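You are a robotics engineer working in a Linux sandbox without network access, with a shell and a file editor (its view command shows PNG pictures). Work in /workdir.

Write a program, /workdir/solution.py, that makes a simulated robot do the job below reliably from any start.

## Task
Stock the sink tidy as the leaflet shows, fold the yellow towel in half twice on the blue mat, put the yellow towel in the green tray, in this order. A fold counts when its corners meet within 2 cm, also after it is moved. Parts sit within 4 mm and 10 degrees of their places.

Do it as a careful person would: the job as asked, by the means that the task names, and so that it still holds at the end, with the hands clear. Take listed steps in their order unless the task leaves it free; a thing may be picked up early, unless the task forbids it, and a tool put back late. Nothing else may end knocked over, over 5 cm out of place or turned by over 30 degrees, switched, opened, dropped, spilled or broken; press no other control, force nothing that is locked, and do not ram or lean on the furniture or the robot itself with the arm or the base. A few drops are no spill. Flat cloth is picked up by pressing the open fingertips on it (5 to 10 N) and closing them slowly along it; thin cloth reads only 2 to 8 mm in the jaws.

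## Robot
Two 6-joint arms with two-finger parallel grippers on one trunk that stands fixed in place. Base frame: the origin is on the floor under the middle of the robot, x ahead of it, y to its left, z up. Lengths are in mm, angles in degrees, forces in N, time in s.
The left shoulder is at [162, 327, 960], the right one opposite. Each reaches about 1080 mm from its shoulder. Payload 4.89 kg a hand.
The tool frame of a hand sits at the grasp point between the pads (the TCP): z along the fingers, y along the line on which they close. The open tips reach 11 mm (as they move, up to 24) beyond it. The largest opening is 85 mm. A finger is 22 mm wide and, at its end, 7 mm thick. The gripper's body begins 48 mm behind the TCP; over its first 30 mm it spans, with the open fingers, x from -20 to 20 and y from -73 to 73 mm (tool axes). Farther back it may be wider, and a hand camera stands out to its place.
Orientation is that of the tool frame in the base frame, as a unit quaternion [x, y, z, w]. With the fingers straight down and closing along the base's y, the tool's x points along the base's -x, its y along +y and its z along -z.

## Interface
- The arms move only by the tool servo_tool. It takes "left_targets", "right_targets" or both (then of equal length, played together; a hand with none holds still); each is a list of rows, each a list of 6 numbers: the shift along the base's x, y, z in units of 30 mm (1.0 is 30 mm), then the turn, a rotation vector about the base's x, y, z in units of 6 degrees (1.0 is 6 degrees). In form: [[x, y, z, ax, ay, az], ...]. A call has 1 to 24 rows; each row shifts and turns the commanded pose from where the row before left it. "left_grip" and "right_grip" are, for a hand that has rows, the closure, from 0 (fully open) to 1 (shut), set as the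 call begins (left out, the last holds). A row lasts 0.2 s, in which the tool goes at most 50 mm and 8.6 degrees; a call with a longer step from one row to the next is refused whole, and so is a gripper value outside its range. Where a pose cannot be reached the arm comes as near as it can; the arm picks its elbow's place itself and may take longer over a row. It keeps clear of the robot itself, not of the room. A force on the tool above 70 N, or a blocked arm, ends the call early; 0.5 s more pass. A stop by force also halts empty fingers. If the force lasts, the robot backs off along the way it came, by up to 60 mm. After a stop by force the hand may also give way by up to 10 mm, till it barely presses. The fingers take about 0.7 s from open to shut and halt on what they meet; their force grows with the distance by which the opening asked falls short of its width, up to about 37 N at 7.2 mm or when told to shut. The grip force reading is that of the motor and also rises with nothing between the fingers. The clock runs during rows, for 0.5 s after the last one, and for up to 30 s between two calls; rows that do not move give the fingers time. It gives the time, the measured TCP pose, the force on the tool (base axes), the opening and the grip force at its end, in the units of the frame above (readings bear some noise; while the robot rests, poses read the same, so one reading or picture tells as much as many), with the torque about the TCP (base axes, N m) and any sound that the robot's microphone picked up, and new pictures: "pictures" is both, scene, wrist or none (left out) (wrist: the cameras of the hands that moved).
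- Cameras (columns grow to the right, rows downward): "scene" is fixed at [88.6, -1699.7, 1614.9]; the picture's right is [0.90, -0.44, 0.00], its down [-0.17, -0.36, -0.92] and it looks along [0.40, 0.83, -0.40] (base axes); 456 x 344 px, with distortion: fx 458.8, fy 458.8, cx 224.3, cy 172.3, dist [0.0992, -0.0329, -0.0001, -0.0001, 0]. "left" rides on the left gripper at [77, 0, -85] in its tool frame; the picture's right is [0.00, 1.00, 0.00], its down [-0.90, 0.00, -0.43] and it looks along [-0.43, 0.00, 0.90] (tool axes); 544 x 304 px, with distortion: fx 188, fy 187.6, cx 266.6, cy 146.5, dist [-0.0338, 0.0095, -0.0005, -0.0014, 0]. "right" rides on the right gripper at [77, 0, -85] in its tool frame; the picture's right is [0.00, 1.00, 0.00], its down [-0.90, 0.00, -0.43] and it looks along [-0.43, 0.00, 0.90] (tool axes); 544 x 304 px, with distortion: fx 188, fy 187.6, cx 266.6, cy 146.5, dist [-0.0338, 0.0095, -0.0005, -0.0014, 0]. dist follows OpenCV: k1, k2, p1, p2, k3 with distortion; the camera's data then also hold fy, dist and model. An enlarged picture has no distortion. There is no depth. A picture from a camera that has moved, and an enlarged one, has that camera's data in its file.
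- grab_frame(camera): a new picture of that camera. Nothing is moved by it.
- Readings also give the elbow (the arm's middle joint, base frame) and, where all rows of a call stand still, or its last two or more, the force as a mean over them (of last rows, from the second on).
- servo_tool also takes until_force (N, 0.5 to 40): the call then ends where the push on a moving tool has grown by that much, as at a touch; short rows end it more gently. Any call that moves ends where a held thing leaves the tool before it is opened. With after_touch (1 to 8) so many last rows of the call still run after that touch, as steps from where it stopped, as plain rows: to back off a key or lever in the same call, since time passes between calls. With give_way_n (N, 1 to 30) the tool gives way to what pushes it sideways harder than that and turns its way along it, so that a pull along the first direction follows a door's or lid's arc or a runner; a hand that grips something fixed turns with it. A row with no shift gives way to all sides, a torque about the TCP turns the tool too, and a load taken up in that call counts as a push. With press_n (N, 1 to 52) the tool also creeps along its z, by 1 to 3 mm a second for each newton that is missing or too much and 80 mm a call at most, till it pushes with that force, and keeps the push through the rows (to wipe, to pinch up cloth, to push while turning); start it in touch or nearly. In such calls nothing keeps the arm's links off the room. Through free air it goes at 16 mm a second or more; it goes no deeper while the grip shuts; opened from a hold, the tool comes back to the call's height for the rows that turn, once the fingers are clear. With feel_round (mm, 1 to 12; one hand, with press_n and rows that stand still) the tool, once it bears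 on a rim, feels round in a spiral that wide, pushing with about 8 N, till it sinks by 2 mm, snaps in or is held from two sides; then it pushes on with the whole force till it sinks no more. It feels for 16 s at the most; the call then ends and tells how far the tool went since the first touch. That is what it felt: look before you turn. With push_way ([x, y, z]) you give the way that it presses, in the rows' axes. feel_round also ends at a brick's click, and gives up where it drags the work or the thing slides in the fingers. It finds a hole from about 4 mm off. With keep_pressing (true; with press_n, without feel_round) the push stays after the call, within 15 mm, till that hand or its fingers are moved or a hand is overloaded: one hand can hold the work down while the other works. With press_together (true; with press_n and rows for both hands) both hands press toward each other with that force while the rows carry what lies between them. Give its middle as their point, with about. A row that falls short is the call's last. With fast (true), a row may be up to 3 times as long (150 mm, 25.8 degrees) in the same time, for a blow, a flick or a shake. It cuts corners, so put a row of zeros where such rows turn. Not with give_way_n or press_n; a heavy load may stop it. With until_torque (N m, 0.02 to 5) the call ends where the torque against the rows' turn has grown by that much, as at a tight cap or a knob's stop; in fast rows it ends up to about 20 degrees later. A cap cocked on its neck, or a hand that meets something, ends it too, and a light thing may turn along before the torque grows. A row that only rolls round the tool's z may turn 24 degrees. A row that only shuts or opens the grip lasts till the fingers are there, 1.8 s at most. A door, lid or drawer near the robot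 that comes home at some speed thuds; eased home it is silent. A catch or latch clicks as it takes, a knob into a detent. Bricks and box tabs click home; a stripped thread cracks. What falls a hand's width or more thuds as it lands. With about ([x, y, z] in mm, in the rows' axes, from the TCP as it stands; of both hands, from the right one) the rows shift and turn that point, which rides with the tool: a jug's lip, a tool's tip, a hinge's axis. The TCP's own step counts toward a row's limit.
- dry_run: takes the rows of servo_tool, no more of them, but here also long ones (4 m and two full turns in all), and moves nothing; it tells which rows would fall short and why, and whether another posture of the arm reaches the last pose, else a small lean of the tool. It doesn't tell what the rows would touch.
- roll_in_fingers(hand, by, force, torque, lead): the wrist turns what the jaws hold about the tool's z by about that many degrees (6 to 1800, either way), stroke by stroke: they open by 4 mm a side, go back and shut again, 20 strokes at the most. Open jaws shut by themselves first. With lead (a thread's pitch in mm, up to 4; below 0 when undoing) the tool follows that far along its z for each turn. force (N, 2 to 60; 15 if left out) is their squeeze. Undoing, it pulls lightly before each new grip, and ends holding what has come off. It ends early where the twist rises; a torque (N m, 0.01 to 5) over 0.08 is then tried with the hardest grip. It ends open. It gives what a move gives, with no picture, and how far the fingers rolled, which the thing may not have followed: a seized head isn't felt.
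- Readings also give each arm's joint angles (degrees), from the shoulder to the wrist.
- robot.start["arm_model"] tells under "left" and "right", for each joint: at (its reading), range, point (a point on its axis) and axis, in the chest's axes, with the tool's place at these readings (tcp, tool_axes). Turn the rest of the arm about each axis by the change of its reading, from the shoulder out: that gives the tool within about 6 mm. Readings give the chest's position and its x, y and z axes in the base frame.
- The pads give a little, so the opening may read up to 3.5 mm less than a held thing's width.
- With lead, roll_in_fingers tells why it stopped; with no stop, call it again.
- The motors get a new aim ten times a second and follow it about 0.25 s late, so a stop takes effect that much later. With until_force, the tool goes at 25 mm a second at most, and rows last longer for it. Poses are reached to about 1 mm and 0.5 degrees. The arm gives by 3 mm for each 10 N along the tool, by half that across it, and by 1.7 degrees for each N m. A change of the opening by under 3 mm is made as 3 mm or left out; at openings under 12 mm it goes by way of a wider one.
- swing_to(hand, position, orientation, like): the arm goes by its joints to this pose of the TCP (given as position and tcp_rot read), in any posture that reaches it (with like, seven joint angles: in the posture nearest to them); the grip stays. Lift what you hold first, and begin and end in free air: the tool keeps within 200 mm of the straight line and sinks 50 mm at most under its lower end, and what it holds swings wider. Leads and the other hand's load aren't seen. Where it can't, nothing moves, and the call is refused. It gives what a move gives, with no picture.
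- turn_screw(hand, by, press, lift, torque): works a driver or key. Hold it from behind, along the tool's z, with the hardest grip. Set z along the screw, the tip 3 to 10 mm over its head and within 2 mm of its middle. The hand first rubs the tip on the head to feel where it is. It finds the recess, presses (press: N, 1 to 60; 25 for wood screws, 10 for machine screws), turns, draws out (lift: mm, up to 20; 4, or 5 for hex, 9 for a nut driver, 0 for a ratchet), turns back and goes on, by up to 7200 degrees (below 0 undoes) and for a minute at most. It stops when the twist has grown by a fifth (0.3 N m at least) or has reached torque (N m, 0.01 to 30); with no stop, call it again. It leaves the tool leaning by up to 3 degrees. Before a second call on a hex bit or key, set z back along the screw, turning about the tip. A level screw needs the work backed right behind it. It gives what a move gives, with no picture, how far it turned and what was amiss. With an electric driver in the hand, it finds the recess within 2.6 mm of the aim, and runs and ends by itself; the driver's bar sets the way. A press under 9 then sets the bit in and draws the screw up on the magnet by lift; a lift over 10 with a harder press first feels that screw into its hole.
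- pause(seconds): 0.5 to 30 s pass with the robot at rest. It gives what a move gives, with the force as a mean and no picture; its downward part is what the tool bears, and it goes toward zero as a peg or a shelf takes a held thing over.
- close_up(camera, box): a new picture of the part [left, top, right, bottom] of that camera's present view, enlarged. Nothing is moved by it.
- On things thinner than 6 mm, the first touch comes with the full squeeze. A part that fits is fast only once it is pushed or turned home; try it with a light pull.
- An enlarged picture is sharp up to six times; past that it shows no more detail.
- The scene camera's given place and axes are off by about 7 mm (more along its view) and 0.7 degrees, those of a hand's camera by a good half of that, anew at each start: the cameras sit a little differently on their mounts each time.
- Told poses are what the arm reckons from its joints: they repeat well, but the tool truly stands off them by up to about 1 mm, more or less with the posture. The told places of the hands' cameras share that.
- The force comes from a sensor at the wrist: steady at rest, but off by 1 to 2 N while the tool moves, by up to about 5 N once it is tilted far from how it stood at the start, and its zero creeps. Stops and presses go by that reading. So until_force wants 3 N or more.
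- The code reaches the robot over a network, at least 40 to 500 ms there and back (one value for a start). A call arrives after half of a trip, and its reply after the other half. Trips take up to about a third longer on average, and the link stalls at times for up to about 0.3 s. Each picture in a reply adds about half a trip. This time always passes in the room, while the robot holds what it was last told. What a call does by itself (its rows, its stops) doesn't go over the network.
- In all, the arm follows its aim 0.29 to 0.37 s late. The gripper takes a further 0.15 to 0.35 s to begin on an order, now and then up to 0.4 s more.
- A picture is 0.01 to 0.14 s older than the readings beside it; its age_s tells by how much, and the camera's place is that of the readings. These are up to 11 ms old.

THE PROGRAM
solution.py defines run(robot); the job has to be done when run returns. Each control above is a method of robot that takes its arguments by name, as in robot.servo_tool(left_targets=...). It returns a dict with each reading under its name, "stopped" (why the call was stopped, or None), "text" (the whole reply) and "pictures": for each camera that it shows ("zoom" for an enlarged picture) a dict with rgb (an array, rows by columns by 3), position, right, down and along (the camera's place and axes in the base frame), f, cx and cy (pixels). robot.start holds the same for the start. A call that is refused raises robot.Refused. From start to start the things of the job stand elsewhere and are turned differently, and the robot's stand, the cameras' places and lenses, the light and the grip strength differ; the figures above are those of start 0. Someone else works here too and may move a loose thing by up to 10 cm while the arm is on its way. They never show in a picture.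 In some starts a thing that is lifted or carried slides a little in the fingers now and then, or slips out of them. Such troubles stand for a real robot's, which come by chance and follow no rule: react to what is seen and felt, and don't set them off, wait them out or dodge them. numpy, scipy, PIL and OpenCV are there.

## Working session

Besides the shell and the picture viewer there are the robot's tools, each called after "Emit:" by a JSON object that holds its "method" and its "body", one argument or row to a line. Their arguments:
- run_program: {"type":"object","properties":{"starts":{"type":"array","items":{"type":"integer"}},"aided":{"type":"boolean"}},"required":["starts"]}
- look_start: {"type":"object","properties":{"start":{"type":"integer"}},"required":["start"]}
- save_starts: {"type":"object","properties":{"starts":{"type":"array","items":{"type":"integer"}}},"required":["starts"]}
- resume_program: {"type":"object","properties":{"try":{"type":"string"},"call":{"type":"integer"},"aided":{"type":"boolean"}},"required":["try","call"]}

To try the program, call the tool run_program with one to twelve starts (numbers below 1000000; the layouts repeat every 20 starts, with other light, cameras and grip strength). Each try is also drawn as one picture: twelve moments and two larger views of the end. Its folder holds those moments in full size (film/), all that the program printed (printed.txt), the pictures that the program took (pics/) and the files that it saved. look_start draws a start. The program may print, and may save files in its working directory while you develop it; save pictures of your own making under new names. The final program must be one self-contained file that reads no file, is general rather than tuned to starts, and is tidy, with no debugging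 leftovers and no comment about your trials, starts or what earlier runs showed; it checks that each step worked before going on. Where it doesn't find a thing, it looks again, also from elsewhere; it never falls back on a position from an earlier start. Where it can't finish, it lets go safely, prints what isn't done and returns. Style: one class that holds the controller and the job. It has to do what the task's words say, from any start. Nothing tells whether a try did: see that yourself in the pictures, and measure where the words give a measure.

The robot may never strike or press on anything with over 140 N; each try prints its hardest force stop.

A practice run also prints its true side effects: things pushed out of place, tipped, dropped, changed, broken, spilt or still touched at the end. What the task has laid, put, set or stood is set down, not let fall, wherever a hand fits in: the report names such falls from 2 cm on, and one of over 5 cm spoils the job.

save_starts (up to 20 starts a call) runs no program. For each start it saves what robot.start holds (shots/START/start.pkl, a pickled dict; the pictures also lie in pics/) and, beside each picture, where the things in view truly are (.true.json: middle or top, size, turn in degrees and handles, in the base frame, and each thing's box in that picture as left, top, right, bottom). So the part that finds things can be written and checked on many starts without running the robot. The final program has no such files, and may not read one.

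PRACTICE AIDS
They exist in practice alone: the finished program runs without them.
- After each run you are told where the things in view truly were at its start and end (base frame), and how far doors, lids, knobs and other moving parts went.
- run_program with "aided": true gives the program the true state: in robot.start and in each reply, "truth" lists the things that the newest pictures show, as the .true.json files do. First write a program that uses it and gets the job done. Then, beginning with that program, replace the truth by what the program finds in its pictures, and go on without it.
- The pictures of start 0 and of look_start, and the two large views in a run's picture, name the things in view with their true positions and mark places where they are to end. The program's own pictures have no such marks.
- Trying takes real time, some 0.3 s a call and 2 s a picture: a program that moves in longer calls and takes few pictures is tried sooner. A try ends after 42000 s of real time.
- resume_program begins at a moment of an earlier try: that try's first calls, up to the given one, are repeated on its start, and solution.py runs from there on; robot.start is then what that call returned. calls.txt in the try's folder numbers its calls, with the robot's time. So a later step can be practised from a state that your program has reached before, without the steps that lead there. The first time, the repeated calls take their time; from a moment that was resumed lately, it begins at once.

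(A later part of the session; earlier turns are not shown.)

Emit:
{"method": "run_program", "body": {
  "starts": [320,323,326,338,331,335,333,325,322,324,328,329],
  "aided": true
}}

```text
start 320: the program ran to its end; ended at 405 s after 195 calls; force stops 0; side effects: none; picture: runs/063_start320/film.png
truly, at the start (base frame, mm): white sink tidy middle [868.0, 110.0, 762.0], turned -85.0 degrees; small dish soap bottle middle [986.0, 213.0, 808.0], turned -85.0 degrees; wooden palm brush middle [908.0, 206.0, 775.0], turned 95.0 degrees; black sink stopper middle [835.0, 200.0, 760.0], turned 95.0 degrees; blue scouring block middle [773.0, 194.0, 765.0], turned -85.0 degrees; pink soap bar middle [718.0, 189.0, 764.0], turned -85.0 degrees; yellow towel middle [837.0, -178.0, 760.0], its own corners [[784.0, -105.0, 743.0], [948.0, -95.0, 742.0], [913.0, -183.0, 767.0], [741.0, -262.0, 741.0]], 25% lying open; blue mat top [860.0, -165.0, 740.0], turned -90.0 degrees; linen tray top [834.0, -457.0, 744.0], turned -68.0 degrees
truly, at the end (base frame, mm): white sink tidy middle [868.0, 110.0, 762.0], turned -85.0 degrees; small dish soap bottle middle [978.0, 119.0, 815.0], turned -86.0 degrees; wooden palm brush middle [914.0, 114.0, 782.0], turned 95.0 degrees; black sink stopper middle [856.0, 109.0, 767.0], turned 95.0 degrees; blue scouring block middle [804.0, 105.0, 772.0], turned -85.0 degrees; pink soap bar middle [754.0, 100.0, 771.0], turned -84.0 degrees; yellow towel middle [835.0, -464.0, 747.0], its own corners [[767.0, -556.0, 752.0], [777.0, -566.0, 745.0], [775.0, -567.0, 747.0], [781.0, -562.0, 758.0]], 26% lying open; blue mat top [860.0, -165.0, 740.0], turned -90.0 degrees; linen tray top [834.0, -457.0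, 744.0], turned -68.0 degrees; green tray middle [834.0, -457.0, 754.0], turned -68.0 degrees; white stem middle [840.0, -770.0, 773.0], turned 90.0 degrees; new seal middle [760.0, -770.0, 754.0], turned 90.0 degrees; pizza box leaflet middle [1219.0, -370.0, 873.0], turned -90.0 degrees
(0, 56)

start 323: the program ran to its end; ended at 266 s after 168 calls; force stops 0; side effects: none; picture: runs/063_start323/film.png
truly, at the start (base frame, mm): white sink tidy middle [442.0, -69.0, 762.0], turned 0.0 degrees; small dish soap bottle middle [350.0, 58.0, 808.0], turned 0.0 degrees; wooden palm brush middle [350.0, -20.0, 775.0], turned 180.0 degrees; black sink stopper middle [350.0, -94.0, 760.0], turned 180.0 degrees; blue scouring block middle [350.0, -156.0, 765.0], turned 0.0 degrees; pink soap bar middle [350.0, -211.0, 764.0], turned 0.0 degrees; yellow towel middle [728.0, -13.0, 760.0], its own corners [[655.0, -66.0, 743.0], [645.0, 98.0, 742.0], [733.0, 63.0, 767.0], [812.0, -109.0, 741.0]], 25% lying open; blue mat top [715.0, 10.0, 740.0], turned 0.0 degrees; linen tray top [1021.0, 18.0, 744.0], turned 26.0 degrees; sink tidy leaflet middle [452.0, 335.0, 873.0], turned 8.0 degrees; small brown tray middle [392.0, -70.0, 746.0], turned 0.0 degrees
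truly, at the end (base frame, mm): white sink tidy middle [443.0, -69.0, 762.0], turned 0.0 degrees; small dish soap bottle middle [444.0, 41.0, 815.0], turned 0.0 degrees; wooden palm brush middle [442.0, -24.0, 782.0], turned -180.0 degrees; black sink stopper middle [444.0, -81.0, 767.0], turned 180.0 degrees; blue scouring block middle [444.0, -134.0, 772.0], turned 0.0 degrees; pink soap bar middle [444.0, -186.0, 771.0], turned 0.0 degrees; yellow towel middle [709.0, -156.0, 742.0], its own corners [[586.0, -275.0, 720.0], [872.0, -215.0, 741.0], [879.0, -216.0, 746.0], [604.0, -280.0, 728.0]], 52% lying open; blue mat top [715.0, 10.0, 740.0], turned 0.0 degrees; linen tray top [1021.0, 18.0, 744.0], turned 26.0 degrees; small brown tray middle [393.0, -70.0, 746.0], turned 0.0 degrees; sink tidy leaflet middle [452.0, 335.0, 873.0], turned 8.0 degrees
FAIL Trouble("the towel's corner was not gripped")

start 326: the program ran to its end; ended at 383 s after 243 calls; force stops 0; side effects: none; picture: runs/063_start326/film.png
truly, at the start (base frame, mm): white sink tidy middle [424.0, 12.0, 762.0], turned 9.0 degrees; small dish soap bottle middle [313.0, 123.0, 808.0], turned 9.0 degrees; wooden palm brush middle [325.0, 46.0, 775.0], turned -171.0 degrees; black sink stopper middle [337.0, -27.0, 760.0], turned -171.0 degrees; blue scouring block middle [347.0, -88.0, 765.0], turned 9.0 degrees; pink soap bar middle [355.0, -142.0, 764.0], turned 9.0 degrees; yellow towel middle [728.0, -13.0, 760.0], its own corners [[655.0, -66.0, 743.0], [645.0, 98.0, 742.0], [733.0, 63.0, 767.0], [812.0, -109.0, 741.0]], 25% lying open; blue mat top [715.0, 10.0, 740.0], turned 0.0 degrees; linen tray top [966.0, -46.0, 744.0], turned -3.0 degrees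; sink tidy leaflet middle [457.0, 329.0, 873.0], turned -5.0 degrees; small brown tray middle [375.0, 3.0, 746.0], turned 9.0 degrees; pizza box leaflet middle [920.0, 368.0, 873.0], turned 0.0 degrees
truly, at the end (base frame, mm): white sink tidy middle [424.0, 12.0, 762.0], turned 9.0 degrees; small dish soap bottle middle [407.0, 120.0, 815.0], turned 9.0 degrees; wooden palm brush middle [418.0, 57.0, 782.0], turned -171.0 degrees; black sink stopper middle [427.0, 0.0, 767.0], turned -171.0 degrees; blue scouring block middle [433.0, -51.0, 772.0], turned 9.0 degrees; pink soap bar middle [443.0, -103.0, 771.0], turned 9.0 degrees; yellow towel middle [758.0, -200.0, 739.0], its own corners [[850.0, -272.0, 731.0], [847.0, -266.0, 723.0], [850.0, -269.0, 722.0], [857.0, -272.0, 737.0]], 24% lying open; blue mat top [715.0, 10.0, 740.0], turned 0.0 degrees; linen tray top [966.0, -46.0, 744.0], turned -3.0 degrees; green tray middle [966.0, -46.0, 754.0], turned -3.0 degrees; sink tidy leaflet middle [457.0, 329.0, 873.0], turned -5.0 degrees
the soap does not go into its socket
(1, 72)
FAIL Trouble('a move ended early: fell short')

start 338: the program ran to its end; ended at 315 s after 172 calls; force stops 0; side effects: kit towel is still touched; picture: runs/063_start338/film.png
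truly, at the start (base frame, mm): white sink tidy middle [431.0, -6.0, 762.0], turned 3.0 degrees; small dish soap bottle middle [332.0, 116.0, 808.0], turned 3.0 degrees; wooden palm brush middle [336.0, 38.0, 775.0], turned -177.0 degrees; black sink stopper middle [340.0, -36.0, 760.0], turned -177.0 degrees; blue scouring block middle [343.0, -97.0, 765.0], turned 3.0 degrees; pink soap bar middle [346.0, -152.0, 764.0], turned 3.0 degrees; yellow towel middle [728.0, -13.0, 760.0], its own corners [[655.0, -66.0, 743.0], [645.0, 98.0, 742.0], [733.0, 63.0, 767.0], [812.0, -109.0, 741.0]], 25% lying open; blue mat top [715.0, 10.0, 740.0], turned 0.0 degrees; linen tray top [1025.0, 1.0, 744.0], turned -13.0 degrees; sink tidy leaflet middle [453.0, 357.0, 873.0], turned -3.0 degrees; small brown tray middle [381.0, -9.0, 746.0], turned 3.0 degrees
truly, at the end (base frame, mm): white sink tidy middle [431.0, -6.0, 762.0], turned 3.0 degrees; small dish soap bottle middle [360.0, 134.0, 765.0], turned -84.0 degrees; wooden palm brush middle [336.0, 38.0, 775.0], turned -177.0 degrees; black sink stopper middle [340.0, -35.0, 760.0], turned -177.0 degrees; blue scouring block middle [343.0, -97.0, 765.0], turned 3.0 degrees; yellow towel middle [774.0, -188.0, 742.0], its own corners [[818.0, -237.0, 769.0], [842.0, -273.0, 717.0], [827.0, -241.0, 763.0], [823.0, -237.0, 767.0]], 25% lying open; blue mat top [715.0, 10.0, 740.0], turned 0.0 degrees; linen tray top [1025.0, 1.0, 744.0], turned -13.0 degrees; sink tidy leaflet middle [453.0, 357.0, 873.0], turned -3.0 degrees; green tray middle [1025.0, 1.0, 754.0], turned -13.0 degrees
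the bottle slipped out of the fingers
the bottle is no longer where it was
the bottle is no longer where it was
the bottle is no longer where it was
the bottle is no longer where it was
FAIL Trouble('the bottle is not in the tidy')
(1, 72)
FAIL Trouble("the towel's corner was not gripped")

start 331: the program ran to its end; ended at 326 s after 184 calls; force stops 1, the hardest at 70 N; side effects: kit sponge is still touched; kit towel is still touched; picture: runs/063_start331/film.png
truly, at the start (base frame, mm): white sink tidy middle [829.0, 105.0, 762.0], turned -84.0 degrees; small dish soap bottle middle [946.0, 209.0, 808.0], turned -84.0 degrees; wooden palm brush middle [869.0, 201.0, 775.0], turned 96.0 degrees; black sink stopper middle [795.0, 194.0, 760.0], turned 96.0 degrees; blue scouring block middle [733.0, 188.0, 765.0], turned -84.0 degrees; pink soap bar middle [678.0, 182.0, 764.0], turned -84.0 degrees; yellow towel middle [837.0, -178.0, 760.0], its own corners [[784.0, -105.0, 743.0], [948.0, -95.0, 742.0], [913.0, -183.0, 767.0], [741.0, -262.0, 741.0]], 25% lying open; linen tray top [792.0, -416.0, 744.0], turned -105.0 degrees; small brown tray middle [823.0, 154.0, 746.0], turned -84.0 degrees
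truly, at the end (base frame, mm): white sink tidy middle [879.0, 112.0, 762.0], turned -80.0 degrees; small dish soap bottle middle [987.0, 131.0, 815.0], turned -78.0 degrees; wooden palm brush middle [925.0, 120.0, 782.0], turned 99.0 degrees; black sink stopper middle [866.0, 109.0, 767.0], turned 100.0 degrees; blue scouring block middle [817.0, 100.0, 771.0], turned -80.0 degrees; pink soap bar middle [764.0, 91.0, 771.0], turned -80.0 degrees; yellow towel middle [714.0, 61.0, 770.0], its own corners [[625.0, 18.0, 791.0], [644.0, -31.0, 741.0], [636.0, -33.0, 743.0], [628.0, 17.0, 786.0]], 22% lying open; blue mat top [860.0, -165.0, 740.0], turned -90.0 degrees; linen tray top [792.0, -416.0, 744.0], turned -105.0 degrees; small brown tray middle [853.0, 154.0, 746.0], turned -82.0 degrees; sink tidy leaflet middle [1156.0, 101.0, 873.0], turned -90.0 degrees
FAIL Trouble('a move ended early: stopped in row 7 (right hand): the force on the tool passed i

start 335: the program ran to its end; ended at 368 s after 195 calls; force stops 0; side effects: none; picture: runs/063_start335/film.png
truly, at the start (base frame, mm): white sink tidy middle [804.0, 208.0, 762.0], turned -97.0 degrees; small dish soap bottle middle [941.0, 284.0, 808.0], turned -97.0 degrees; wooden palm brush middle [864.0, 294.0, 775.0], turned 83.0 degrees; black sink stopper middle [790.0, 303.0, 760.0], turned 83.0 degrees; blue scouring block middle [729.0, 310.0, 765.0], turned -97.0 degrees; pink soap bar middle [674.0, 317.0, 764.0], turned -97.0 degrees; yellow towel middle [837.0, -77.0, 760.0], its own corners [[784.0, -5.0, 743.0], [948.0, 5.0, 742.0], [917.0, -87.0, 762.0], [742.0, -161.0, 741.0]], 25% lying open; linen tray top [882.0, -304.0, 744.0], turned -114.0 degrees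; green tray middle [882.0, -304.0, 754.0], turned -114.0 degrees; small brown tray middle [809.0, 258.0, 746.0], turned -97.0 degrees
truly, at the end (base frame, mm): white sink tidy middle [805.0, 208.0, 762.0], turned -97.0 degrees; small dish soap bottle middle [914.0, 195.0, 815.0], turned -96.0 degrees; wooden palm brush middle [852.0, 202.0, 782.0], turned 83.0 degrees; black sink stopper middle [793.0, 209.0, 767.0], turned 84.0 degrees; blue scouring block middle [740.0, 216.0, 772.0], turned -97.0 degrees; pink soap bar middle [690.0, 222.0, 771.0], turned -97.0 degrees; yellow towel middle [895.0, -324.0, 748.0], its own corners [[1006.0, -301.0, 754.0], [1004.0, -281.0, 745.0], [1009.0, -283.0, 746.0], [1005.0, -288.0, 756.0]], 27% lying open; blue mat top [860.0, -65.0, 740.0], turned -90.0 degrees; linen tray top [891.0, -332.0, 744.0], turned -111.0 degrees; green tray middle [891.0, -332.0, 754.0], turned -111.0 degrees; pizza box leaflet middle [1219.0, -270.0, 873.0], turned -90.0 degrees; white stem middle [840.0, -670.0, 773.0], turned 90.0 degrees
truly, parts that move: brown pizza box left lid wing turns from 90 (shut) to 0 (open) degrees: 0 at the start, 0 to 0 on the way, 0 at the end; brown pizza box lid flap turns from 90 (shut) to 0 (open) degrees: 0 at the start, 0 to 0 on the way, 0 at the end; brown pizza box lid turns from 90 (shut) to 0 (open) degrees: 0 at the start, 0 to 0 on the way, 0 at the end; brown pizza box right lid wing turns from 90 (shut) to 0 (open) degrees: 0 at the start, 0 to 0 on the way, 0 at the end
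(0, 56)

start 333: the program ran to its end; ended at 345 s after 196 calls; force stops 0; side effects: none; picture: runs/063_start333/film.png
truly, at the start (base frame, mm): white sink tidy middle [800.0, 115.0, 762.0], turned -92.0 degrees; small dish soap bottle middle [931.0, 202.0, 808.0], turned -92.0 degrees; wooden palm brush middle [853.0, 205.0, 775.0], turned 88.0 degrees; black sink stopper middle [779.0, 208.0, 760.0], turned 88.0 degrees; blue scouring block middle [717.0, 210.0, 765.0], turned -92.0 degrees; pink soap bar middle [662.0, 212.0, 764.0], turned -92.0 degrees; yellow towel middle [837.0, -178.0, 760.0], its own corners [[784.0, -105.0, 743.0], [948.0, -95.0, 742.0], [913.0, -183.0, 767.0], [741.0, -262.0, 741.0]], 25% lying open; blue mat top [860.0, -165.0, 740.0], turned -90.0 degrees; linen tray top [801.0, -421.0, 744.0], turned -111.0 degrees; small brown tray middle [801.0, 165.0, 746.0], turned -92.0 degrees; green tray middle [801.0, -421.0, 754.0], turned -111.0 degrees
truly, at the end (base frame, mm): white sink tidy middle [801.0, 115.0, 762.0], turned -92.0 degrees; small dish soap bottle middle [910.0, 110.0, 815.0], turned -93.0 degrees; wooden palm brush middle [846.0, 112.0, 782.0], turned 88.0 degrees; black sink stopper middle [789.0, 115.0, 767.0], turned 87.0 degrees; blue scouring block middle [736.0, 117.0, 772.0], turned -92.0 degrees; pink soap bar middle [686.0, 120.0, 771.0], turned -93.0 degrees; yellow towel middle [664.0, -193.0, 741.0], its own corners [[578.0, -273.0, 740.0], [585.0, -280.0, 733.0], [585.0, -282.0, 735.0], [585.0, -279.0, 747.0]], 25% lying open; blue mat top [860.0, -165.0, 740.0], turned -90.0 degrees; linen tray top [801.0, -421.0, 744.0], turned -111.0 degrees; green tray middle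 [801.0, -421.0, 754.0], turned -111.0 degrees; small brown tray middle [801.0, 165.0, 746.0], turned -92.0 degrees
truly, parts that move: brown pizza box lid flap turns from 90 (shut) to 0 (open) degrees: 0 at the start, 0 to 0 on the way, 0 at the end; brown pizza box lid turns from 90 (shut) to 0 (open) degrees: 0 at the start, 0 to 0 on the way, 0 at the end
(0, 72)
FAIL Trouble("the towel could not be slid to the table's edge")

start 325: the program ran to its end; ended at 407 s after 221 calls; force stops 0; side effects: none; picture: runs/063_start325/film.png
truly, at the start (base frame, mm): white sink tidy middle [838.0, 19.0, 762.0], turned -87.0 degrees; small dish soap bottle middle [960.0, 118.0, 808.0], turned -87.0 degrees; wooden palm brush middle [882.0, 114.0, 775.0], turned 93.0 degrees; black sink stopper middle [809.0, 110.0, 760.0], turned 93.0 degrees; blue scouring block middle [747.0, 107.0, 765.0], turned -87.0 degrees; pink soap bar middle [692.0, 104.0, 764.0], turned -87.0 degrees; yellow towel middle [837.0, -278.0, 760.0], its own corners [[784.0, -205.0, 743.0], [948.0, -195.0, 742.0], [913.0, -283.0, 767.0], [741.0, -362.0, 741.0]], 25% lying open; linen tray top [819.0, -537.0, 744.0], turned -114.0 degrees
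truly, at the end (base frame, mm): white sink tidy middle [838.0, 19.0, 762.0], turned -87.0 degrees; small dish soap bottle middle [948.0, 25.0, 815.0], turned -87.0 degrees; wooden palm brush middle [885.0, 22.0, 782.0], turned 93.0 degrees; black sink stopper middle [825.0, 19.0, 767.0], turned 94.0 degrees; blue scouring block middle [774.0, 16.0, 772.0], turned -87.0 degrees; pink soap bar middle [721.0, 14.0, 771.0], turned -87.0 degrees; yellow towel middle [820.0, -543.0, 752.0], its own corners [[870.0, -657.0, 745.0], [853.0, -639.0, 754.0], [859.0, -647.0, 750.0], [867.0, -649.0, 747.0]], 26% lying open; blue mat top [860.0, -265.0, 740.0], turned -90.0 degrees; linen tray top [819.0, -537.0, 744.0], turned -114.0 degrees; green tray middle [819.0, -537.0, 754.0], turned -114.0 degrees; white stem middle [840.0, -870.0, 773.0], turned 90.0 degrees; pizza box leaflet middle [1219.0, -470.0, 873.0], turned -90.0 degrees
truly, parts that move: brown pizza box lid flap turns from 90 (shut) to 0 (open) degrees: 0 at the start, 0 to 0 on the way, 0 at the end; brown pizza box left lid wing turns from 90 (shut) to 0 (open) degrees: 0 at the start, 0 to 0 on the way, 0 at the end; brown pizza box lid turns from 90 (shut) to 0 (open) degrees: 0 at the start, 0 to 0 on the way, 0 at the end; brown pizza box right lid wing turns from 90 (shut) to 0 (open) degrees: 0 at the start, 0 to 0 on the way, 0 at the end
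the stopper is no longer where it was
(1, 56)

start 322: the program ran to its end; ended at 333 s after 191 calls; force stops 0; side effects: none; picture: runs/063_start322/film.png
truly, at the start (base frame, mm): white sink tidy middle [844.0, 131.0, 762.0], turned -101.0 degrees; small dish soap bottle middle [987.0, 197.0, 808.0], turned -101.0 degrees; wooden palm brush middle [910.0, 212.0, 775.0], turned 79.0 degrees; black sink stopper middle [837.0, 226.0, 760.0], turned 79.0 degrees; blue scouring block middle [776.0, 237.0, 765.0], turned -101.0 degrees; pink soap bar middle [722.0, 248.0, 764.0], turned -101.0 degrees; yellow towel middle [837.0, -178.0, 760.0], its own corners [[784.0, -105.0, 743.0], [948.0, -95.0, 742.0], [913.0, -183.0, 767.0], [741.0, -262.0, 741.0]], 25% lying open; linen tray top [798.0, -419.0, 744.0], turned -96.0 degrees; green tray middle [798.0, -419.0, 754.0], turned -96.0 degrees; small brown tray middle [853.0, 180.0, 746.0], turned -101.0 degrees
truly, at the end (base frame, mm): white sink tidy middle [845.0, 131.0, 762.0], turned -101.0 degrees; small dish soap bottle middle [952.0, 111.0, 815.0], turned -101.0 degrees; wooden palm brush middle [890.0, 122.0, 782.0], turned 79.0 degrees; black sink stopper middle [833.0, 133.0, 767.0], turned 79.0 degrees; blue scouring block middle [781.0, 143.0, 772.0], turned -101.0 degrees; pink soap bar middle [731.0, 152.0, 771.0], turned -101.0 degrees; yellow towel middle [797.0, -431.0, 751.0], its own corners [[899.0, -506.0, 745.0], [873.0, -494.0, 751.0], [881.0, -505.0, 750.0], [888.0, -507.0, 746.0]], 26% lying open; blue mat top [860.0, -165.0, 740.0], turned -90.0 degrees; linen tray top [798.0, -419.0, 744.0], turned -96.0 degrees; green tray middle [798.0, -419.0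, 754.0], turned -96.0 degrees
(1, 56)

start 324: the program ran to its end; ended at 372 s after 193 calls; force stops 0; side effects: none; picture: runs/063_start324/film.png
truly, at the start (base frame, mm): white sink tidy middle [815.0, 54.0, 762.0], turned -89.0 degrees; small dish soap bottle middle [940.0, 148.0, 808.0], turned -89.0 degrees; wooden palm brush middle [862.0, 147.0, 775.0], turned 91.0 degrees; black sink stopper middle [788.0, 146.0, 760.0], turned 91.0 degrees; blue scouring block middle [726.0, 145.0, 765.0], turned -89.0 degrees; pink soap bar middle [671.0, 144.0, 764.0], turned -89.0 degrees; yellow towel middle [837.0, -228.0, 760.0], its own corners [[784.0, -155.0, 743.0], [948.0, -145.0, 742.0], [913.0, -233.0, 767.0], [741.0, -312.0, 741.0]], 25% lying open; linen tray top [854.0, -522.0, 744.0], turned -90.0 degrees; small brown tray middle [813.0, 104.0, 746.0], turned -89.0 degrees; green tray middle [854.0, -522.0, 754.0], turned -90.0 degrees
truly, at the end (base frame, mm): white sink tidy middle [815.0, 54.0, 762.0], turned -89.0 degrees; small dish soap bottle middle [924.0, 55.0, 815.0], turned -89.0 degrees; wooden palm brush middle [860.0, 55.0, 782.0], turned 91.0 degrees; black sink stopper middle [802.0, 54.0, 767.0], turned 92.0 degrees; blue scouring block middle [750.0, 53.0, 772.0], turned -89.0 degrees; pink soap bar middle [699.0, 52.0, 771.0], turned -89.0 degrees; yellow towel middle [867.0, -500.0, 755.0], its own corners [[755.0, -573.0, 760.0], [869.0, -408.0, 743.0], [780.0, -589.0, 745.0], [761.0, -578.0, 759.0]], 33% lying open; blue mat top [860.0, -215.0, 740.0], turned -90.0 degrees; linen tray top [854.0, -522.0, 744.0], turned -90.0 degrees; green tray middle [854.0, -522.0, 754.0], turned -90.0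 degrees; white stem middle [840.0, -820.0, 773.0], turned 90.0 degrees; pizza box leaflet middle [1219.0, -420.0, 873.0], turned -90.0 degrees; new seal middle [760.0, -820.0, 754.0], turned 90.0 degrees; steel spring middle [685.0, -795.0, 748.0], turned 90.0 degrees
truly, parts that move: brown pizza box left lid wing turns from 90 (shut) to 0 (open) degrees: 0 at the start, 0 to 0 on the way, 0 at the end; brown pizza box lid flap turns from 90 (shut) to 0 (open) degrees: 0 at the start, 0 to 0 on the way, 0 at the end; brown pizza box lid turns from 90 (shut) to 0 (open) degrees: 0 at the start, 0 to 0 on the way, 0 at the end; brown pizza box right lid wing turns from 90 (shut) to 0 (open) degrees: 0 at the start, 0 to 0 on the way, 0 at the end
the brush is no longer where it was
(0, 72)

start 328: the program ran to its end; ended at 361 s after 202 calls; force stops 0; side effects: none; picture: runs/063_start328/film.png
truly, at the start (base frame, mm): white sink tidy middle [788.0, 99.0, 762.0], turned -90.0 degrees; small dish soap bottle middle [915.0, 190.0, 808.0], turned -90.0 degrees; wooden palm brush middle [837.0, 190.0, 775.0], turned 90.0 degrees; black sink stopper middle [763.0, 191.0, 760.0], turned 90.0 degrees; blue scouring block middle [701.0, 191.0, 765.0], turned -90.0 degrees; pink soap bar middle [646.0, 191.0, 764.0], turned -90.0 degrees; yellow towel middle [837.0, -178.0, 760.0], its own corners [[784.0, -105.0, 743.0], [948.0, -95.0, 742.0], [913.0, -183.0, 767.0], [741.0, -262.0, 741.0]], 25% lying open; linen tray top [801.0, -553.0, 744.0], turned -67.0 degrees; green tray middle [801.0, -553.0, 754.0], turned -67.0 degrees
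truly, at the end (base frame, mm): white sink tidy middle [788.0, 99.0, 762.0], turned -90.0 degrees; small dish soap bottle middle [896.0, 98.0, 815.0], turned -91.0 degrees; wooden palm brush middle [834.0, 98.0, 782.0], turned 90.0 degrees; black sink stopper middle [775.0, 98.0, 767.0], turned 90.0 degrees; blue scouring block middle [722.0, 99.0, 772.0], turned -90.0 degrees; pink soap bar middle [673.0, 99.0, 771.0], turned -91.0 degrees; yellow towel middle [771.0, -503.0, 758.0], its own corners [[919.0, -586.0, 759.0], [655.0, -502.0, 772.0], [654.0, -516.0, 767.0], [897.0, -585.0, 759.0]], 29% lying open; blue mat top [860.0, -165.0, 740.0], turned -90.0 degrees; linen tray top [801.0, -553.0, 744.0], turned -67.0 degrees; green tray middle [801.0, -553.0, 754.0], turned -67.0 degrees; white stem middle [840.0, -770.0, 773.0], turned 90.0 degrees; new seal middle [760.0, -770.0, 754.0], turned 90.0 degrees; steel spring middle [685.0, -745.0, 748.0], turned 90.0 degrees; brown seal middle [670.0, -805.0, 754.0], turned 90.0 degrees; black ribbed bonnet middle [675.0, -875.0, 769.0], turned 90.0 degrees; spigot leaflet middle [1079.0, -850.0, 873.0], turned -90.0 degrees
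truly, parts that move: brown pizza box left lid wing turns from 90 (shut) to 0 (open) degrees: 0 at the start, 0 to 0 on the way, 0 at the end; brown pizza box lid flap turns from 90 (shut) to 0 (open) degrees: 0 at the start, 0 to 0 on the way, 0 at the end; brown pizza box lid turns from 90 (shut) to 0 (open) degrees: 0 at the start, 0 to 0 on the way, 0 at the end; brown pizza box right lid wing turns from 90 (shut) to 0 (open) degrees: 0 at the start, 0 to 0 on the way, 0 at the end
(1, 56)

start 329: the program ran to its end; ended at 343 s after 204 calls; force stops 0; side effects: none; picture: runs/063_start329/film.png
truly, at the start (base frame, mm): white sink tidy middle [825.0, 176.0, 762.0], turned -85.0 degrees; small dish soap bottle middle [942.0, 280.0, 808.0], turned -85.0 degrees; wooden palm brush middle [865.0, 272.0, 775.0], turned 95.0 degrees; black sink stopper middle [791.0, 265.0, 760.0], turned 95.0 degrees; blue scouring block middle [729.0, 259.0, 765.0], turned -85.0 degrees; pink soap bar middle [674.0, 254.0, 764.0], turned -85.0 degrees; yellow towel middle [837.0, -128.0, 760.0], its own corners [[784.0, -55.0, 743.0], [948.0, -45.0, 742.0], [913.0, -133.0, 767.0], [741.0, -212.0, 741.0]], 25% lying open; linen tray top [814.0, -485.0, 744.0], turned -88.0 degrees; small brown tray middle [819.0, 226.0, 746.0], turned -85.0 degrees
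truly, at the end (base frame, mm): white sink tidy middle [825.0, 176.0, 762.0], turned -85.0 degrees; small dish soap bottle middle [934.0, 186.0, 815.0], turned -85.0 degrees; wooden palm brush middle [869.0, 179.0, 782.0], turned 95.0 degrees; black sink stopper middle [812.0, 174.0, 767.0], turned 95.0 degrees; blue scouring block middle [760.0, 170.0, 772.0], turned -84.0 degrees; pink soap bar middle [710.0, 165.0, 771.0], turned -85.0 degrees; yellow towel middle [830.0, -423.0, 760.0], its own corners [[720.0, -543.0, 772.0], [785.0, -357.0, 741.0], [780.0, -373.0, 764.0], [735.0, -553.0, 757.0]], 32% lying open; blue mat top [860.0, -115.0, 740.0], turned -90.0 degrees; linen tray top [814.0, -485.0, 744.0], turned -88.0 degrees; green tray middle [814.0, -485.0, 754.0], turned -88.0 degrees; white stem middle [840.0, -720.0, 773.0], turned 90.0 degrees; new seal middle [760.0, -720.0, 754.0], turned 90.0 degrees; brown seal middle [670.0, -755.0, 754.0], turned 90.0 degrees; black ribbed bonnet middle [675.0, -825.0, 769.0], turned 90.0 degrees; spigot leaflet middle [1079.0, -800.0, 873.0], turned -90.0 degrees
truly, parts that move: brown pizza box lid flap turns from 90 (shut) to 0 (open) degrees: 0 at the start, 0 to 0 on the way, 0 at the end; brown pizza box left lid wing turns from 90 (shut) to 0 (open) degrees: 0 at the start, 0 to 0 on the way, 0 at the end; brown pizza box lid turns from 90 (shut) to 0 (open) degrees: 0 at the start, 0 to 0 on the way, 0 at the end; brown pizza box right lid wing turns from 90 (shut) to 0 (open) degrees: 0 at the start, 0 to 0 on the way, 0 at the end
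the soap is no longer where it was
(0, 56)
```

```bash
cd /workdir; sed -n 225,420p src/cloth.py
```

```text
        above = self.fit({hand: (q + [*np.multiply(way, 15), 90, 0, 0, 0], None) for hand, q in now.items()}, opening)
        self.move({hand: [q + [*np.multiply(way, 5), 28, 0, 0, 0], above[hand]] for hand, q in now.items()}, step=22)

    def hover(self, grips, kind, flip=False):
        """Brings the hands above their grips, to look from close by. Returns their yaws."""
        opening = kind[1]
        poses = self.fit({hand: (q + [0, 0, 80, 0, 0, 0], None) for hand, q in self.pinch_poses(grips, kind, flip).items()}, opening)
        for hand in sorted(poses, key=lambda hand: np.linalg.norm((self.where(hand) - poses[hand])[:2])):
            self.travel(hand, poses[hand], opening)
        return {hand: q[3] for hand, q in poses.items()}

    def glide(self, poses, way, path, **options):
        """Moves the hands together through places (ahead along `way`, up) counted from these poses."""
        self.must(self.follow([{hand: (q + [*way * ahead, up, 0, 0, 0], None) for hand, q in poses.items()} for ahead, up in path], **options))
        if not self.holds(poses):
            raise Trouble("the towel slipped out of the fingers")

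    def azimuth(self, hand, point):
        """The yaw at which the wrist is in the middle of its range."""
        return self.bearing(point[:2] - [60, 420 * SIDE[hand]]) + 8 * SIDE[hand]

    def corner_grip(self, hand, corner, final):
        """The grip on a flat corner after which the edge in the jaws' line points to the mat's front once the
        hand's yaw is `final`."""
        second, arm = (corner[2] + corner[3]) / 2 + 45, corner[:2] - [60, 420 * SIDE[hand]]
        skew = np.clip(self.near_turn(self.bearing(arm) + 90 - second, 0, 180), -15, 15) * np.clip(np.linalg.norm(arm) / 50 - 18, 0, 1)
        inward = self.heading(second + skew)
        yaw = self.near_turn(final + second + skew - self.bearing(-self.back), self.azimuth(hand, corner))
        return {hand: (corner[:2] + (12 + skew / 3) * self.heading(corner[2]) - (4 + abs(skew) / 5) * inward, inward, yaw)}

    def take_first(self, hand, corner, final, also={}):
        """Pinches a flat corner of the lying towel."""
        def grip(corner):
            return self.corner_grip(hand, corner, final)

        def best(middle, half, picture):
            return next((place for score, place in self.find_corners(picture, middle, half)
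                         if score > 0.7 and abs(grip(place)[hand][2] - self.azimuth(hand, place)) < 170), None)

        for _ in range(5):
            self.hover(grip(corner), (1, 38))
            seen = best(corner[:2], 70, self.look_down(hand, corner[:2], 75))
            if seen is None:
                self.follow([{hand: (self.where(hand) + [0, 0, 130, 0, 0, 0], None)}], rest=1)
                corner = best(corner[:2], 190, self.look_down(hand, corner[:2], 190))
                if corner is None:
                    break
            elif self.pinch(grip(seen), (1, 38)):
                return
            else:
                self.let_go([hand], 36)
        raise Trouble("no corner of the towel could be taken")

    def straddle(self, hand, tip, other):
        """Sets the open jaws round a narrow tip of the towel, leaning clear of the other hand's pose. Returns the
        yaw that turns the tip's root towards the other hand in the hang, or None."""
        yaw = self.near_turn(tip[1], self.azimuth(hand, tip[0]), 180)
        self.travel(hand, self.options(hand, self.pose(tip[0], TABLE + 80, yaw))[0][0], 38)
        tip = self.find_tip(hand, tip[0], -self.heading(tip[1]), 30, 30)
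        if tip is None:
            return None
        yaw, way = self.near_turn(tip[1], yaw, 180), self.heading(tip[1])
        pitches = np.arange(-40, 41, 4.0)
        point = tip[0] + 8 * way
        poses = np.array([self.pose(point, TABLE + 1.5 + 11 * abs(np.sin(np.radians(pitch))), yaw, pitch * way) for pitch in pitches])
        apart = self.apart(*((poses, other[None]) if hand == "left" else (other[None], poses)), 38)
        goal = poses[np.argmin(np.abs(pitches) + 4 * np.maximum(0, [[22], [10], [10]] - np.array([apart, *self.room(hand, poses, 38)])).sum(0))]
        self.must(self.move({hand: [goal + [0, 0, 60, 0, 0, 0]]}, gap=38))
        self.must(self.move({hand: [goal + [0, 0, 15, 0, 0, 0], goal]}, step=16))
        return yaw + self.near_turn(self.bearing(self.back) - tip[1], 0) - 45

    def stretch(self, hand, shift):
        """Parts the hands till the edge between them is taut. Returns how far apart they are."""
        self.move({hand: [self.where(hand) + [*shift, 0, 0, 0, 0]]}, step=4.4, until_force=3.5)
        return np.linalg.norm((self.where("left") - self.where("right"))[:2]) * self.holds(HANDS)

    def lay(self, ends, way, length):
        """Lays down cloth that hangs so far from the hands: they move along `way` to their poses `ends`, so that it
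        trails flat behind them."""
        start = -length - 16
        self.glide(ends, way, [(start, length + 45)], step=30, rest=1)
        self.glide(ends, way, [(start, length + 25), (start + 3, length + 8), (start + 0.2 * length, 0.93 * length + 2),
                               (start + 0.62 * length, 0.58 * length + 3), (-11, 26), (0, 12)], step=12 + length / 14)

    def lay_forward(self, poses, sag={}):
        """Lowers the hanging towel from these poses and trails it towards the robot, so that its other end lies
        flat. Piles up the rest. Some hands may sag."""
        sagging = {hand: q - [0, 0, sag.get(hand, 0), 0, 0, 0] for hand, q in poses.items()}
        depth = self.depth(sum(poses.values()) / 2)
        self.glide(sagging, -self.back, [(0, 417)], step=30, rest=1)
        self.glide(sagging, -self.back, [(0, 397), (3, 380), (79, 348), (245, 240)], step=30)
        self.glide(poses, -self.back, [(depth - 55, 150), (depth - 72, 24)], step=36)
        self.let_go(HANDS, way=-self.back)

    def spread_out(self):
        """Hangs the towel from two corners and lays it down towards the robot."""
        far = "left" if self.back[1] > 0.5 else "right"
        near = OTHER[far]
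        final = self.near_turn(self.bearing(self.aside), 85 - 20 * SIDE[far], 180)
        middle, sag = self.spot(200), 45
        self.find_brink(near)
        self.look_over(near, middle, 300)
        corners = self.find_corners(self.look_down(near, middle, 280), middle, 290)
        if not corners:
            raise Trouble("no corner of the towel was seen")
        best = corners[0][1]
        tips = [tip for tip in self.tips_of(self.find_outlines(near, middle, 280, True)[0], 30)
                if np.linalg.norm(tip[0] - best[:2]) > 100 and tip[2] > 40 and self.distance(np.r_[tip[0], 0]) > 40]
        other = self.options(far, self.pose(best, TABLE, self.corner_grip(far, best, final)[far][2]))[0][0]
        second = self.straddle(near, tips[0], other) if tips else None
        if second is None:
            raise Trouble("no second tip")
        self.take_first(far, best, final)
        self.jaws([near], 0)

        def abreast(depth, span, height):
            return {far: self.over(depth, -span / 2, height, final), near: self.over(depth, span / 2, height, second)}

        lifted = {hand: self.where(hand) + [0, 0, 70, 0, 0, 0] for hand in HANDS}
        turning = {hand: (q + abreast(220, 210, 270)[hand][0]) / 2 for hand, q in lifted.items()}
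        apart = turning[far][:2] - turning[near][:2]
        for hand, sign in ((far, 1), (near, -1)):
            turning[hand][:2] += sign * (200 * self.unit(apart) - apart) / 2
        self.follow([*({hand: (q, None) for hand, q in poses.items()} for poses in (lifted, turning)), abreast(220, 210, 270),
                     abreast(DEPTH, 225, 420)], step=36, rest=1)
        span = self.stretch(near, 78 * self.aside)
        if not 246 < span < 300:
            raise Trouble("not the short edge")
        self.lay_forward({hand: q for hand, (q, _) in abreast(DEPTH, np.sqrt((span - 6) ** 2 - sag ** 2), 0).items()}, {near: sag})

    @staticmethod
    def square_corner(rim, way, side):
        """Where those edges of an outline meet that face `way` and `side`, and how far it strays from a square
        corner there."""
        if not len(rim):
            return np.zeros(2), np.inf
        axes = np.array([way, side])
        rim = rim @ axes.T
        tip = rim[np.argmax(rim.sum(1))]
        runs = [rim[(np.abs(tip[1 - k] - rim[:, 1 - k] - 33) < 19) & (rim[:, k] > tip[k] - 28), k] for k in (0, 1)]
        if min(map(len, runs)) < 12:
            return np.linalg.solve(axes, tip), np.inf
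        corner = np.array([np.median(run) for run in runs])
        return np.linalg.solve(axes, corner), max(np.linalg.norm(corner - tip), *(np.ptp(np.percentile(run, [10, 90])) for run in runs))

    def find_end(self, hand, near, way, side, reach):
        """The towel's corner within reach of a spot, as square_corner gives it, or None."""
        corner, flaw = self.square_corner(self.find_outlines(hand, near, reach + 60)[0], way, side)
        return (corner, flaw) if flaw < np.inf and np.linalg.norm(corner - near) < reach + 5 else None

    def sight_ends(self, ends, way, reach=40):
        """Has each hand's camera find its end {hand: point} of an edge that faces `way`, as find_end does."""
        middle, _, out = self.facing(ends, way)
        return {hand: self.find_end(hand, point, out, self.unit(point - middle), reach) for hand, point in ends.items()}

    def facing(self, ends, way):
        """The middle of an edge, its length, and the way that it faces."""
        across = self.left_of(self.unit(ends["left"] - ends["right"]))
        return sum(ends.values()) / 2, np.linalg.norm(ends["left"] - ends["right"]), across * np.sign(across @ way)

    def find_quad(self, hand, middle, slant=0.0):
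        """Sights the lying towel from above. Returns its outline, its corners, keyed by (1 for the back or -1,
        1 for the left or -1), and their flaws."""
        self.look_over(hand, middle, 260)
        rim = self.find_outlines(hand, middle, 240)[0]
        if len(rim) < 200:
            raise Trouble("the towel is not where it was")
        back = self.heading(self.near_turn(cv2.minAreaRect(rim.astype(np.float32))[2], self.bearing(self.back) + slant, 90))
        seen = {(i, j): self.square_corner(rim, i * back, j * self.left_of(back)) for i in (1, -1) for j in (1, -1)}
        return rim, *({key: corner[k] for key, corner in seen.items()} for k in (0, 1))

    def by_hand(self, left, right):
        """The ends of an edge, the left one first, given to the hands."""
        return dict(zip(HANDS, (left, right) if self.aside @ [-1, 1] > 0 else (right, left)))

    def edge(self, depth, slant=0.0):
        """The ends of a short edge across the lane."""
        half = WIDTH / 2 * self.heading(self.bearing(self.aside) + slant)
        return self.by_hand(self.spot(depth) + half, self.spot(depth) - half)

    def take_edge(self, ends, way, width=0):
        """Pinches the towel's edge that faces `way` near its ends. Returns a function that gives the hands' poses on
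        the mat at another, opposite edge, so wide, and the way that this one faces."""
        def grips(yaws):
            middle, _, out = self.facing(ends, way)
            return {hand: (point + 5 * out + 18 * self.unit(middle - point), -out,
                           self.near_turn(self.bearing(out) + 90, yaws[hand], 180)) for hand, point in ends.items()}

        def place(target):
            goal, _, faces = self.facing(target, -out)
            turn = self.near_turn(self.bearing(-faces) - self.bearing(out), 0)
            sides = {hand: (q[:2] - middle) @ self.left_of(out) for hand, q in now.items()}
            return {hand: self.pose(goal + self.left_of(-faces) * (sides[hand] + np.sign(sides[hand]) * slack / 2), TABLE, q[3] + turn,
                                    self.heading(q[3] + turn) * (q[4:] @ self.heading(q[3]))) for hand, q in now.items()}, faces

        for _ in range(3):
```

```bash
cd /workdir; cat dev6.py; cat tmp/cs.sh; ls runs/063_start329 runs/063_start329/pics | head -100
```

```text
"""cloth logging harness: uses truth only for printing"""
from dev5 import *
from cloth import *
from devlib import index
class CLog(Log):
    C=None
    def wf(s,p):
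        p=np.atleast_2d(p); d=p[:,:2]-s.spot(0); return np.c_[d@s.back,d@s.aside,p[:,2:3]-741]
    def corners(s):
        t=[t for t in s.truth or [] if t['name']=='yellow towel']
        if t: s.C=np.array(t[0]['own_corners']); s.op=t[0]['lies_open']; return s.C
    def peek(s,tag,p=None,half=230):
        if p is None: im=s.robot.grab_frame(camera='scene')['pictures']['scene']
        else:
            S=s.robot.start['pictures'].get('scene') or s.robot.grab_frame(camera='scene')['pictures']['scene']; u=s.project(S,np.array(p,float)); r=half*S['f']/np.linalg.norm(np.array(p)-S['position'])
            b=np.clip([u[0]-r,u[1]-r,u[0]+r,u[1]+r],0,[455,343,455,343]); im=s.robot.close_up(camera='scene',box=[int(x) for x in b])['pictures']['zoom']
        s.k+=1; cv2.imwrite(f'{s.k:03d}_{tag}.png',im['rgb'][:,:,::-1]); c=s.corners()
        if c is not None: s.say('PEEK',tag,I(s.wf(c)),s.op)
        return c
    def intool(s,h,c):
        q=s.where(h); return I(s.rotation(q).inv().apply(c-q[:3]))
    def find_corners(s,p,m,half):
        r=super().find_corners(p,m,half); c=s.corners(); o=[]
        for sc,pl in r[:3]:
            if c is None: o.append((round(float(sc),2),)); continue
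            d=np.linalg.norm(c[:,:2]-pl[:2],axis=1); i=d.argmin(); o.append((round(float(sc),2),f'c{i}',round(d[i]),int(c[i,2]-741),I(pl[2:]-s.bearing(s.back))))
        s.say('CORN',sys._getframe(1).f_code.co_name,o,'c2',c is not None and I(s.wf(c[2])[0])); return r
    def servo(s,**o):
        r=super().servo(**o)
        if 'press_n' in o:
            L=sys._getframe(2).f_locals
            s.say('   press',r['t'],[R1([s.where(h)[2]-TABLE,s.where(h)[4:]@L['grips'][h][1],r[h+'_finger_gap'],r[h+'_ft_force'][2],L['imbalance'](h)]) for h in L['grips']] if 'imbalance' in L else '')
        return r
    def pinch(s,grips,stages):
        r=super().pinch(grips,stages); s.say('PINCH',stages,{h[0]:(I(s.wf(s.where(h))[0]),I(s.where(h)[3:]),s.state[h+'_finger_gap']) for h in grips},'t',s.state['t'],'call',s.calls); return r
    def held(s,c,hands): return [(h[0],int(i),s.intool(h,c[i])) for h in hands for i in range(4) if np.linalg.norm(c[i]-s.where(h)[:3])<45]
    def glide(s,poses,way,path,**k):
        super().glide(poses,way,path,**k); who=sys._getframe(1).f_code.co_name
        if who=='lay_forward' and path==[(0,417)] or who=='lay':
            c=s.peek(who+('_hang' if path[-1][1]>100 else '_down'),[*s.spot(50),780] if len(poses)>1 else s.where(next(iter(poses)))[:3]-[0,0,60],300 if len(poses)>1 else 200); s.say('HELD',c is not None and s.held(c,poses),'t',s.state['t'],'call',s.calls)
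    def find_end(s,hand,near,way,side,reach):
        r=super().find_end(hand,near,way,side,reach); c=s.corners(); f=sys._getframe(1)
        while f.f_code.co_name in('sight_ends','<dictcomp>'): f=f.f_back
        p=near if r is None else r[0]
        s.say('END',f.f_code.co_name,hand[0],r is not None and (I(s.wf(p)[0]),round(r[1])),c is not None and [(i,I(s.wf(c[i])[0]-[*s.wf(p)[0],0])) for i in range(4) if np.linalg.norm(c[i,:2]-p)<60 and c[i,2]<775]); return r

    def find_tip(s,hand,near,way,reach=40,chord=22):
        r=super().find_tip(hand,near,way,reach,chord); c=s.corners(); who=sys._getframe(1).f_code.co_name; who=sys._getframe(2).f_code.co_name if who=='sight_ends' else who
        p=near if r is None else r[0]
        s.say('TIP',who,hand[0],r is not None and (I(s.wf(p)[0]),round(s.near_turn(r[1]-s.bearing(s.back),0)),round(r[2])),c is not None and [(i,I(s.wf(c[i])[0]-[*s.wf(p)[0],0])) for i in range(4) if np.linalg.norm(c[i,:2]-p)<60 and c[i,2]<785]); return r

    def stretch(s,hand,shift):
        f0=[s.state[h+'_ft_force'] for h in HANDS]; r=super().stretch(hand,shift); f1=[s.state[h+'_ft_force'] for h in HANDS]; c=s.peek('taut',(s.where('left')+s.where('right'))[:3]/2-[0,0,190])
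        s.say('TAUT',round(r),R1((np.array(f1)-f0)[:,:2]@s.unit(shift)),c is not None and [(int(i),s.intool(h,c[i])) for h in HANDS for i in [np.linalg.norm(c-s.where(h)[:3],axis=1).argmin()]]); return r

    def find_outlines(s,hand,middle,reach,whole=False):
        o=super().find_outlines(hand,middle,reach,whole); c=s.corners(); who=sys._getframe(1).f_code.co_name
        if c is not None and who not in('find_tip','find_end','sight_tail','<listcomp>'):
            D=lambda i,j: round(np.linalg.norm(c[i]-c[j]))
            s.say('SHEET',who,I(s.wf(c)),s.op,'d12,d03',D(1,2),D(0,3),'spread',max(D(i,j) for i in range(4) for j in range(4)),'t',s.state['t'],'call',s.calls)
        return o
    def lies_at(s,hand,spot):
        r=super().lies_at(hand,spot); c=s.corners(); s.say('LIES',r,{h[0]:s.state[h+'_finger_gap'] for h in HANDS},c is not None and I(s.wf(c)),'t',s.state['t'],'call',s.calls); return r
    def find_tray(s,hand):
        b=s.blocks['green tray']; super().find_tray(hand); a=s.blocks['green tray']; t=s.T.get('linen tray')
        s.say('TRAY',[(I(x[0]-t['top'][:2]),round((x[1]-t['yaw'])%180-90,1),I(x[2])) for x in (b,a)] if t else (b,a))
    def shot(s,tag,h):
        rot,tcp=s.tool(h); z=Sight.look(s,h,rot.apply([(55,80,60),(55,-80,60),(-10,70,-15),(-10,-70,-15)])+tcp)
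        s.k+=1; cv2.imwrite(f'{s.k:03d}_{tag}.png',z['rgb'][::-1,::-1,::-1]); c=s.corners()
        s.say('SHOT',tag,c is not None and I(s.wf(c)),c is not None and s.held(c,[h]),s.state[h+'_finger_gap'],I(s.wf(s.where(h))[0]),'t',s.state['t'],'call',s.calls)
    def scoop(s,hand,*a):
        try: return super().scoop(hand,*a)
        finally: s.shot('scoop',hand)
    def find_brink(s,p):
        o=s.spot(0); super().find_brink(p); s.say('BRINK',R1(o),R1(s.spot(0)),round(s.bearing(s.back),1),round(float(s.ct),2))
    def find_quad(s,*a):
        r=super().find_quad(*a); s.say('QUAD',sys._getframe(1).f_code.co_name,[I([*s.wf(p)[0],min(r[2][k],99)]) for k,p in r[1].items()]); return r
    def find_lane(s,*c):
        super().find_lane(*c); s.say('LANE',I(s.spot(140)))
    def sight_tail(s,tail,way):
        r=super().sight_tail(tail,way); c=s.corners()
        s.say('TAIL',{h[0]:I(s.wf(p)[0]) for h,p in r[0].items()},round(min(r[1],99),1),'ahead',[round((r[0][h]-tail[h])@way) for h in HANDS],c is not None and I(s.wf(c[:2]))); return r
#!/bin/bash
# cs.sh RUN pattern
for d in /workdir/runs/$1_start*; do echo "== ${d##*start}"; grep -E "^($2)" $d/log.txt | sed 's/, /,/g' | cut -c1-${3:-200}; done
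runs/063_start329:
001_calibratel.pkl
002_surveyl.pkl
003_calibrater.pkl
004_surveyr.pkl
005_surveyl.pkl
006_surveyr.pkl
007_calibratel.pkl
008_overviewl.pkl
009_takel.pkl
010_putl.pkl
011_seatedl.pkl
012_takel.pkl
013_putl.pkl
014_seatedl.pkl
015_takel.pkl
016_putl.pkl
017_seatedl.pkl
018_takel.pkl
019_putl.pkl
020_seatedl.pkl
021_takel.pkl
022_calibratel.pkl
023_overviewl.pkl
024_takel.pkl
025_putl.pkl
026_seatedl.pkl
027_calibratel.pkl
028_find_brinkl.pkl
029_spread_outl.pkl
030_spread_outl.pkl
031_straddlel.pkl
032_take_firstr.pkl
033_taut.png
034_lay_forward_hang.png
035_find_quadr.pkl
036_take_edgel.pkl
037_take_edger.pkl
038_sight_tailr.pkl
039_sight_taill.pkl
040_find_quadr.pkl
041_scoop.png
042_fold_twicer.pkl
043_find_trayr.pkl
044_find_quadr.pkl
045_find_quadr.pkl
046_scoop.png
047_lay_hang.png
048_lay_down.png
049_find_quadr.pkl
050_end.png
calls.txt
film
film.png
log.txt
pics
printed.txt
solution.py

runs/063_start329/pics:
000_left.json
000_left.png
000_right.json
000_right.png
000_scene.json
000_scene.png
003_zoom.json
003_zoom.png
004_left.json
004_left.png
005_zoom.json
005_zoom.png
006_right.json
006_right.png
009_left.json
009_left.png
010_right.json
010_right.png
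014_zoom.json
014_zoom.png
015_zoom.json
015_zoom.png
018_zoom.json
018_zoom.png
024_zoom.json
024_zoom.png
032_zoom.json
032_zoom.png
034_zoom.json
034_zoom.png
041_zoom.json
041_zoom.png
056_zoom.json
056_zoom.png
058_zoom.json
058_zoom.png
064_zoom.json
064_zoom.png
072_zoom.json
072_zoom.png
```

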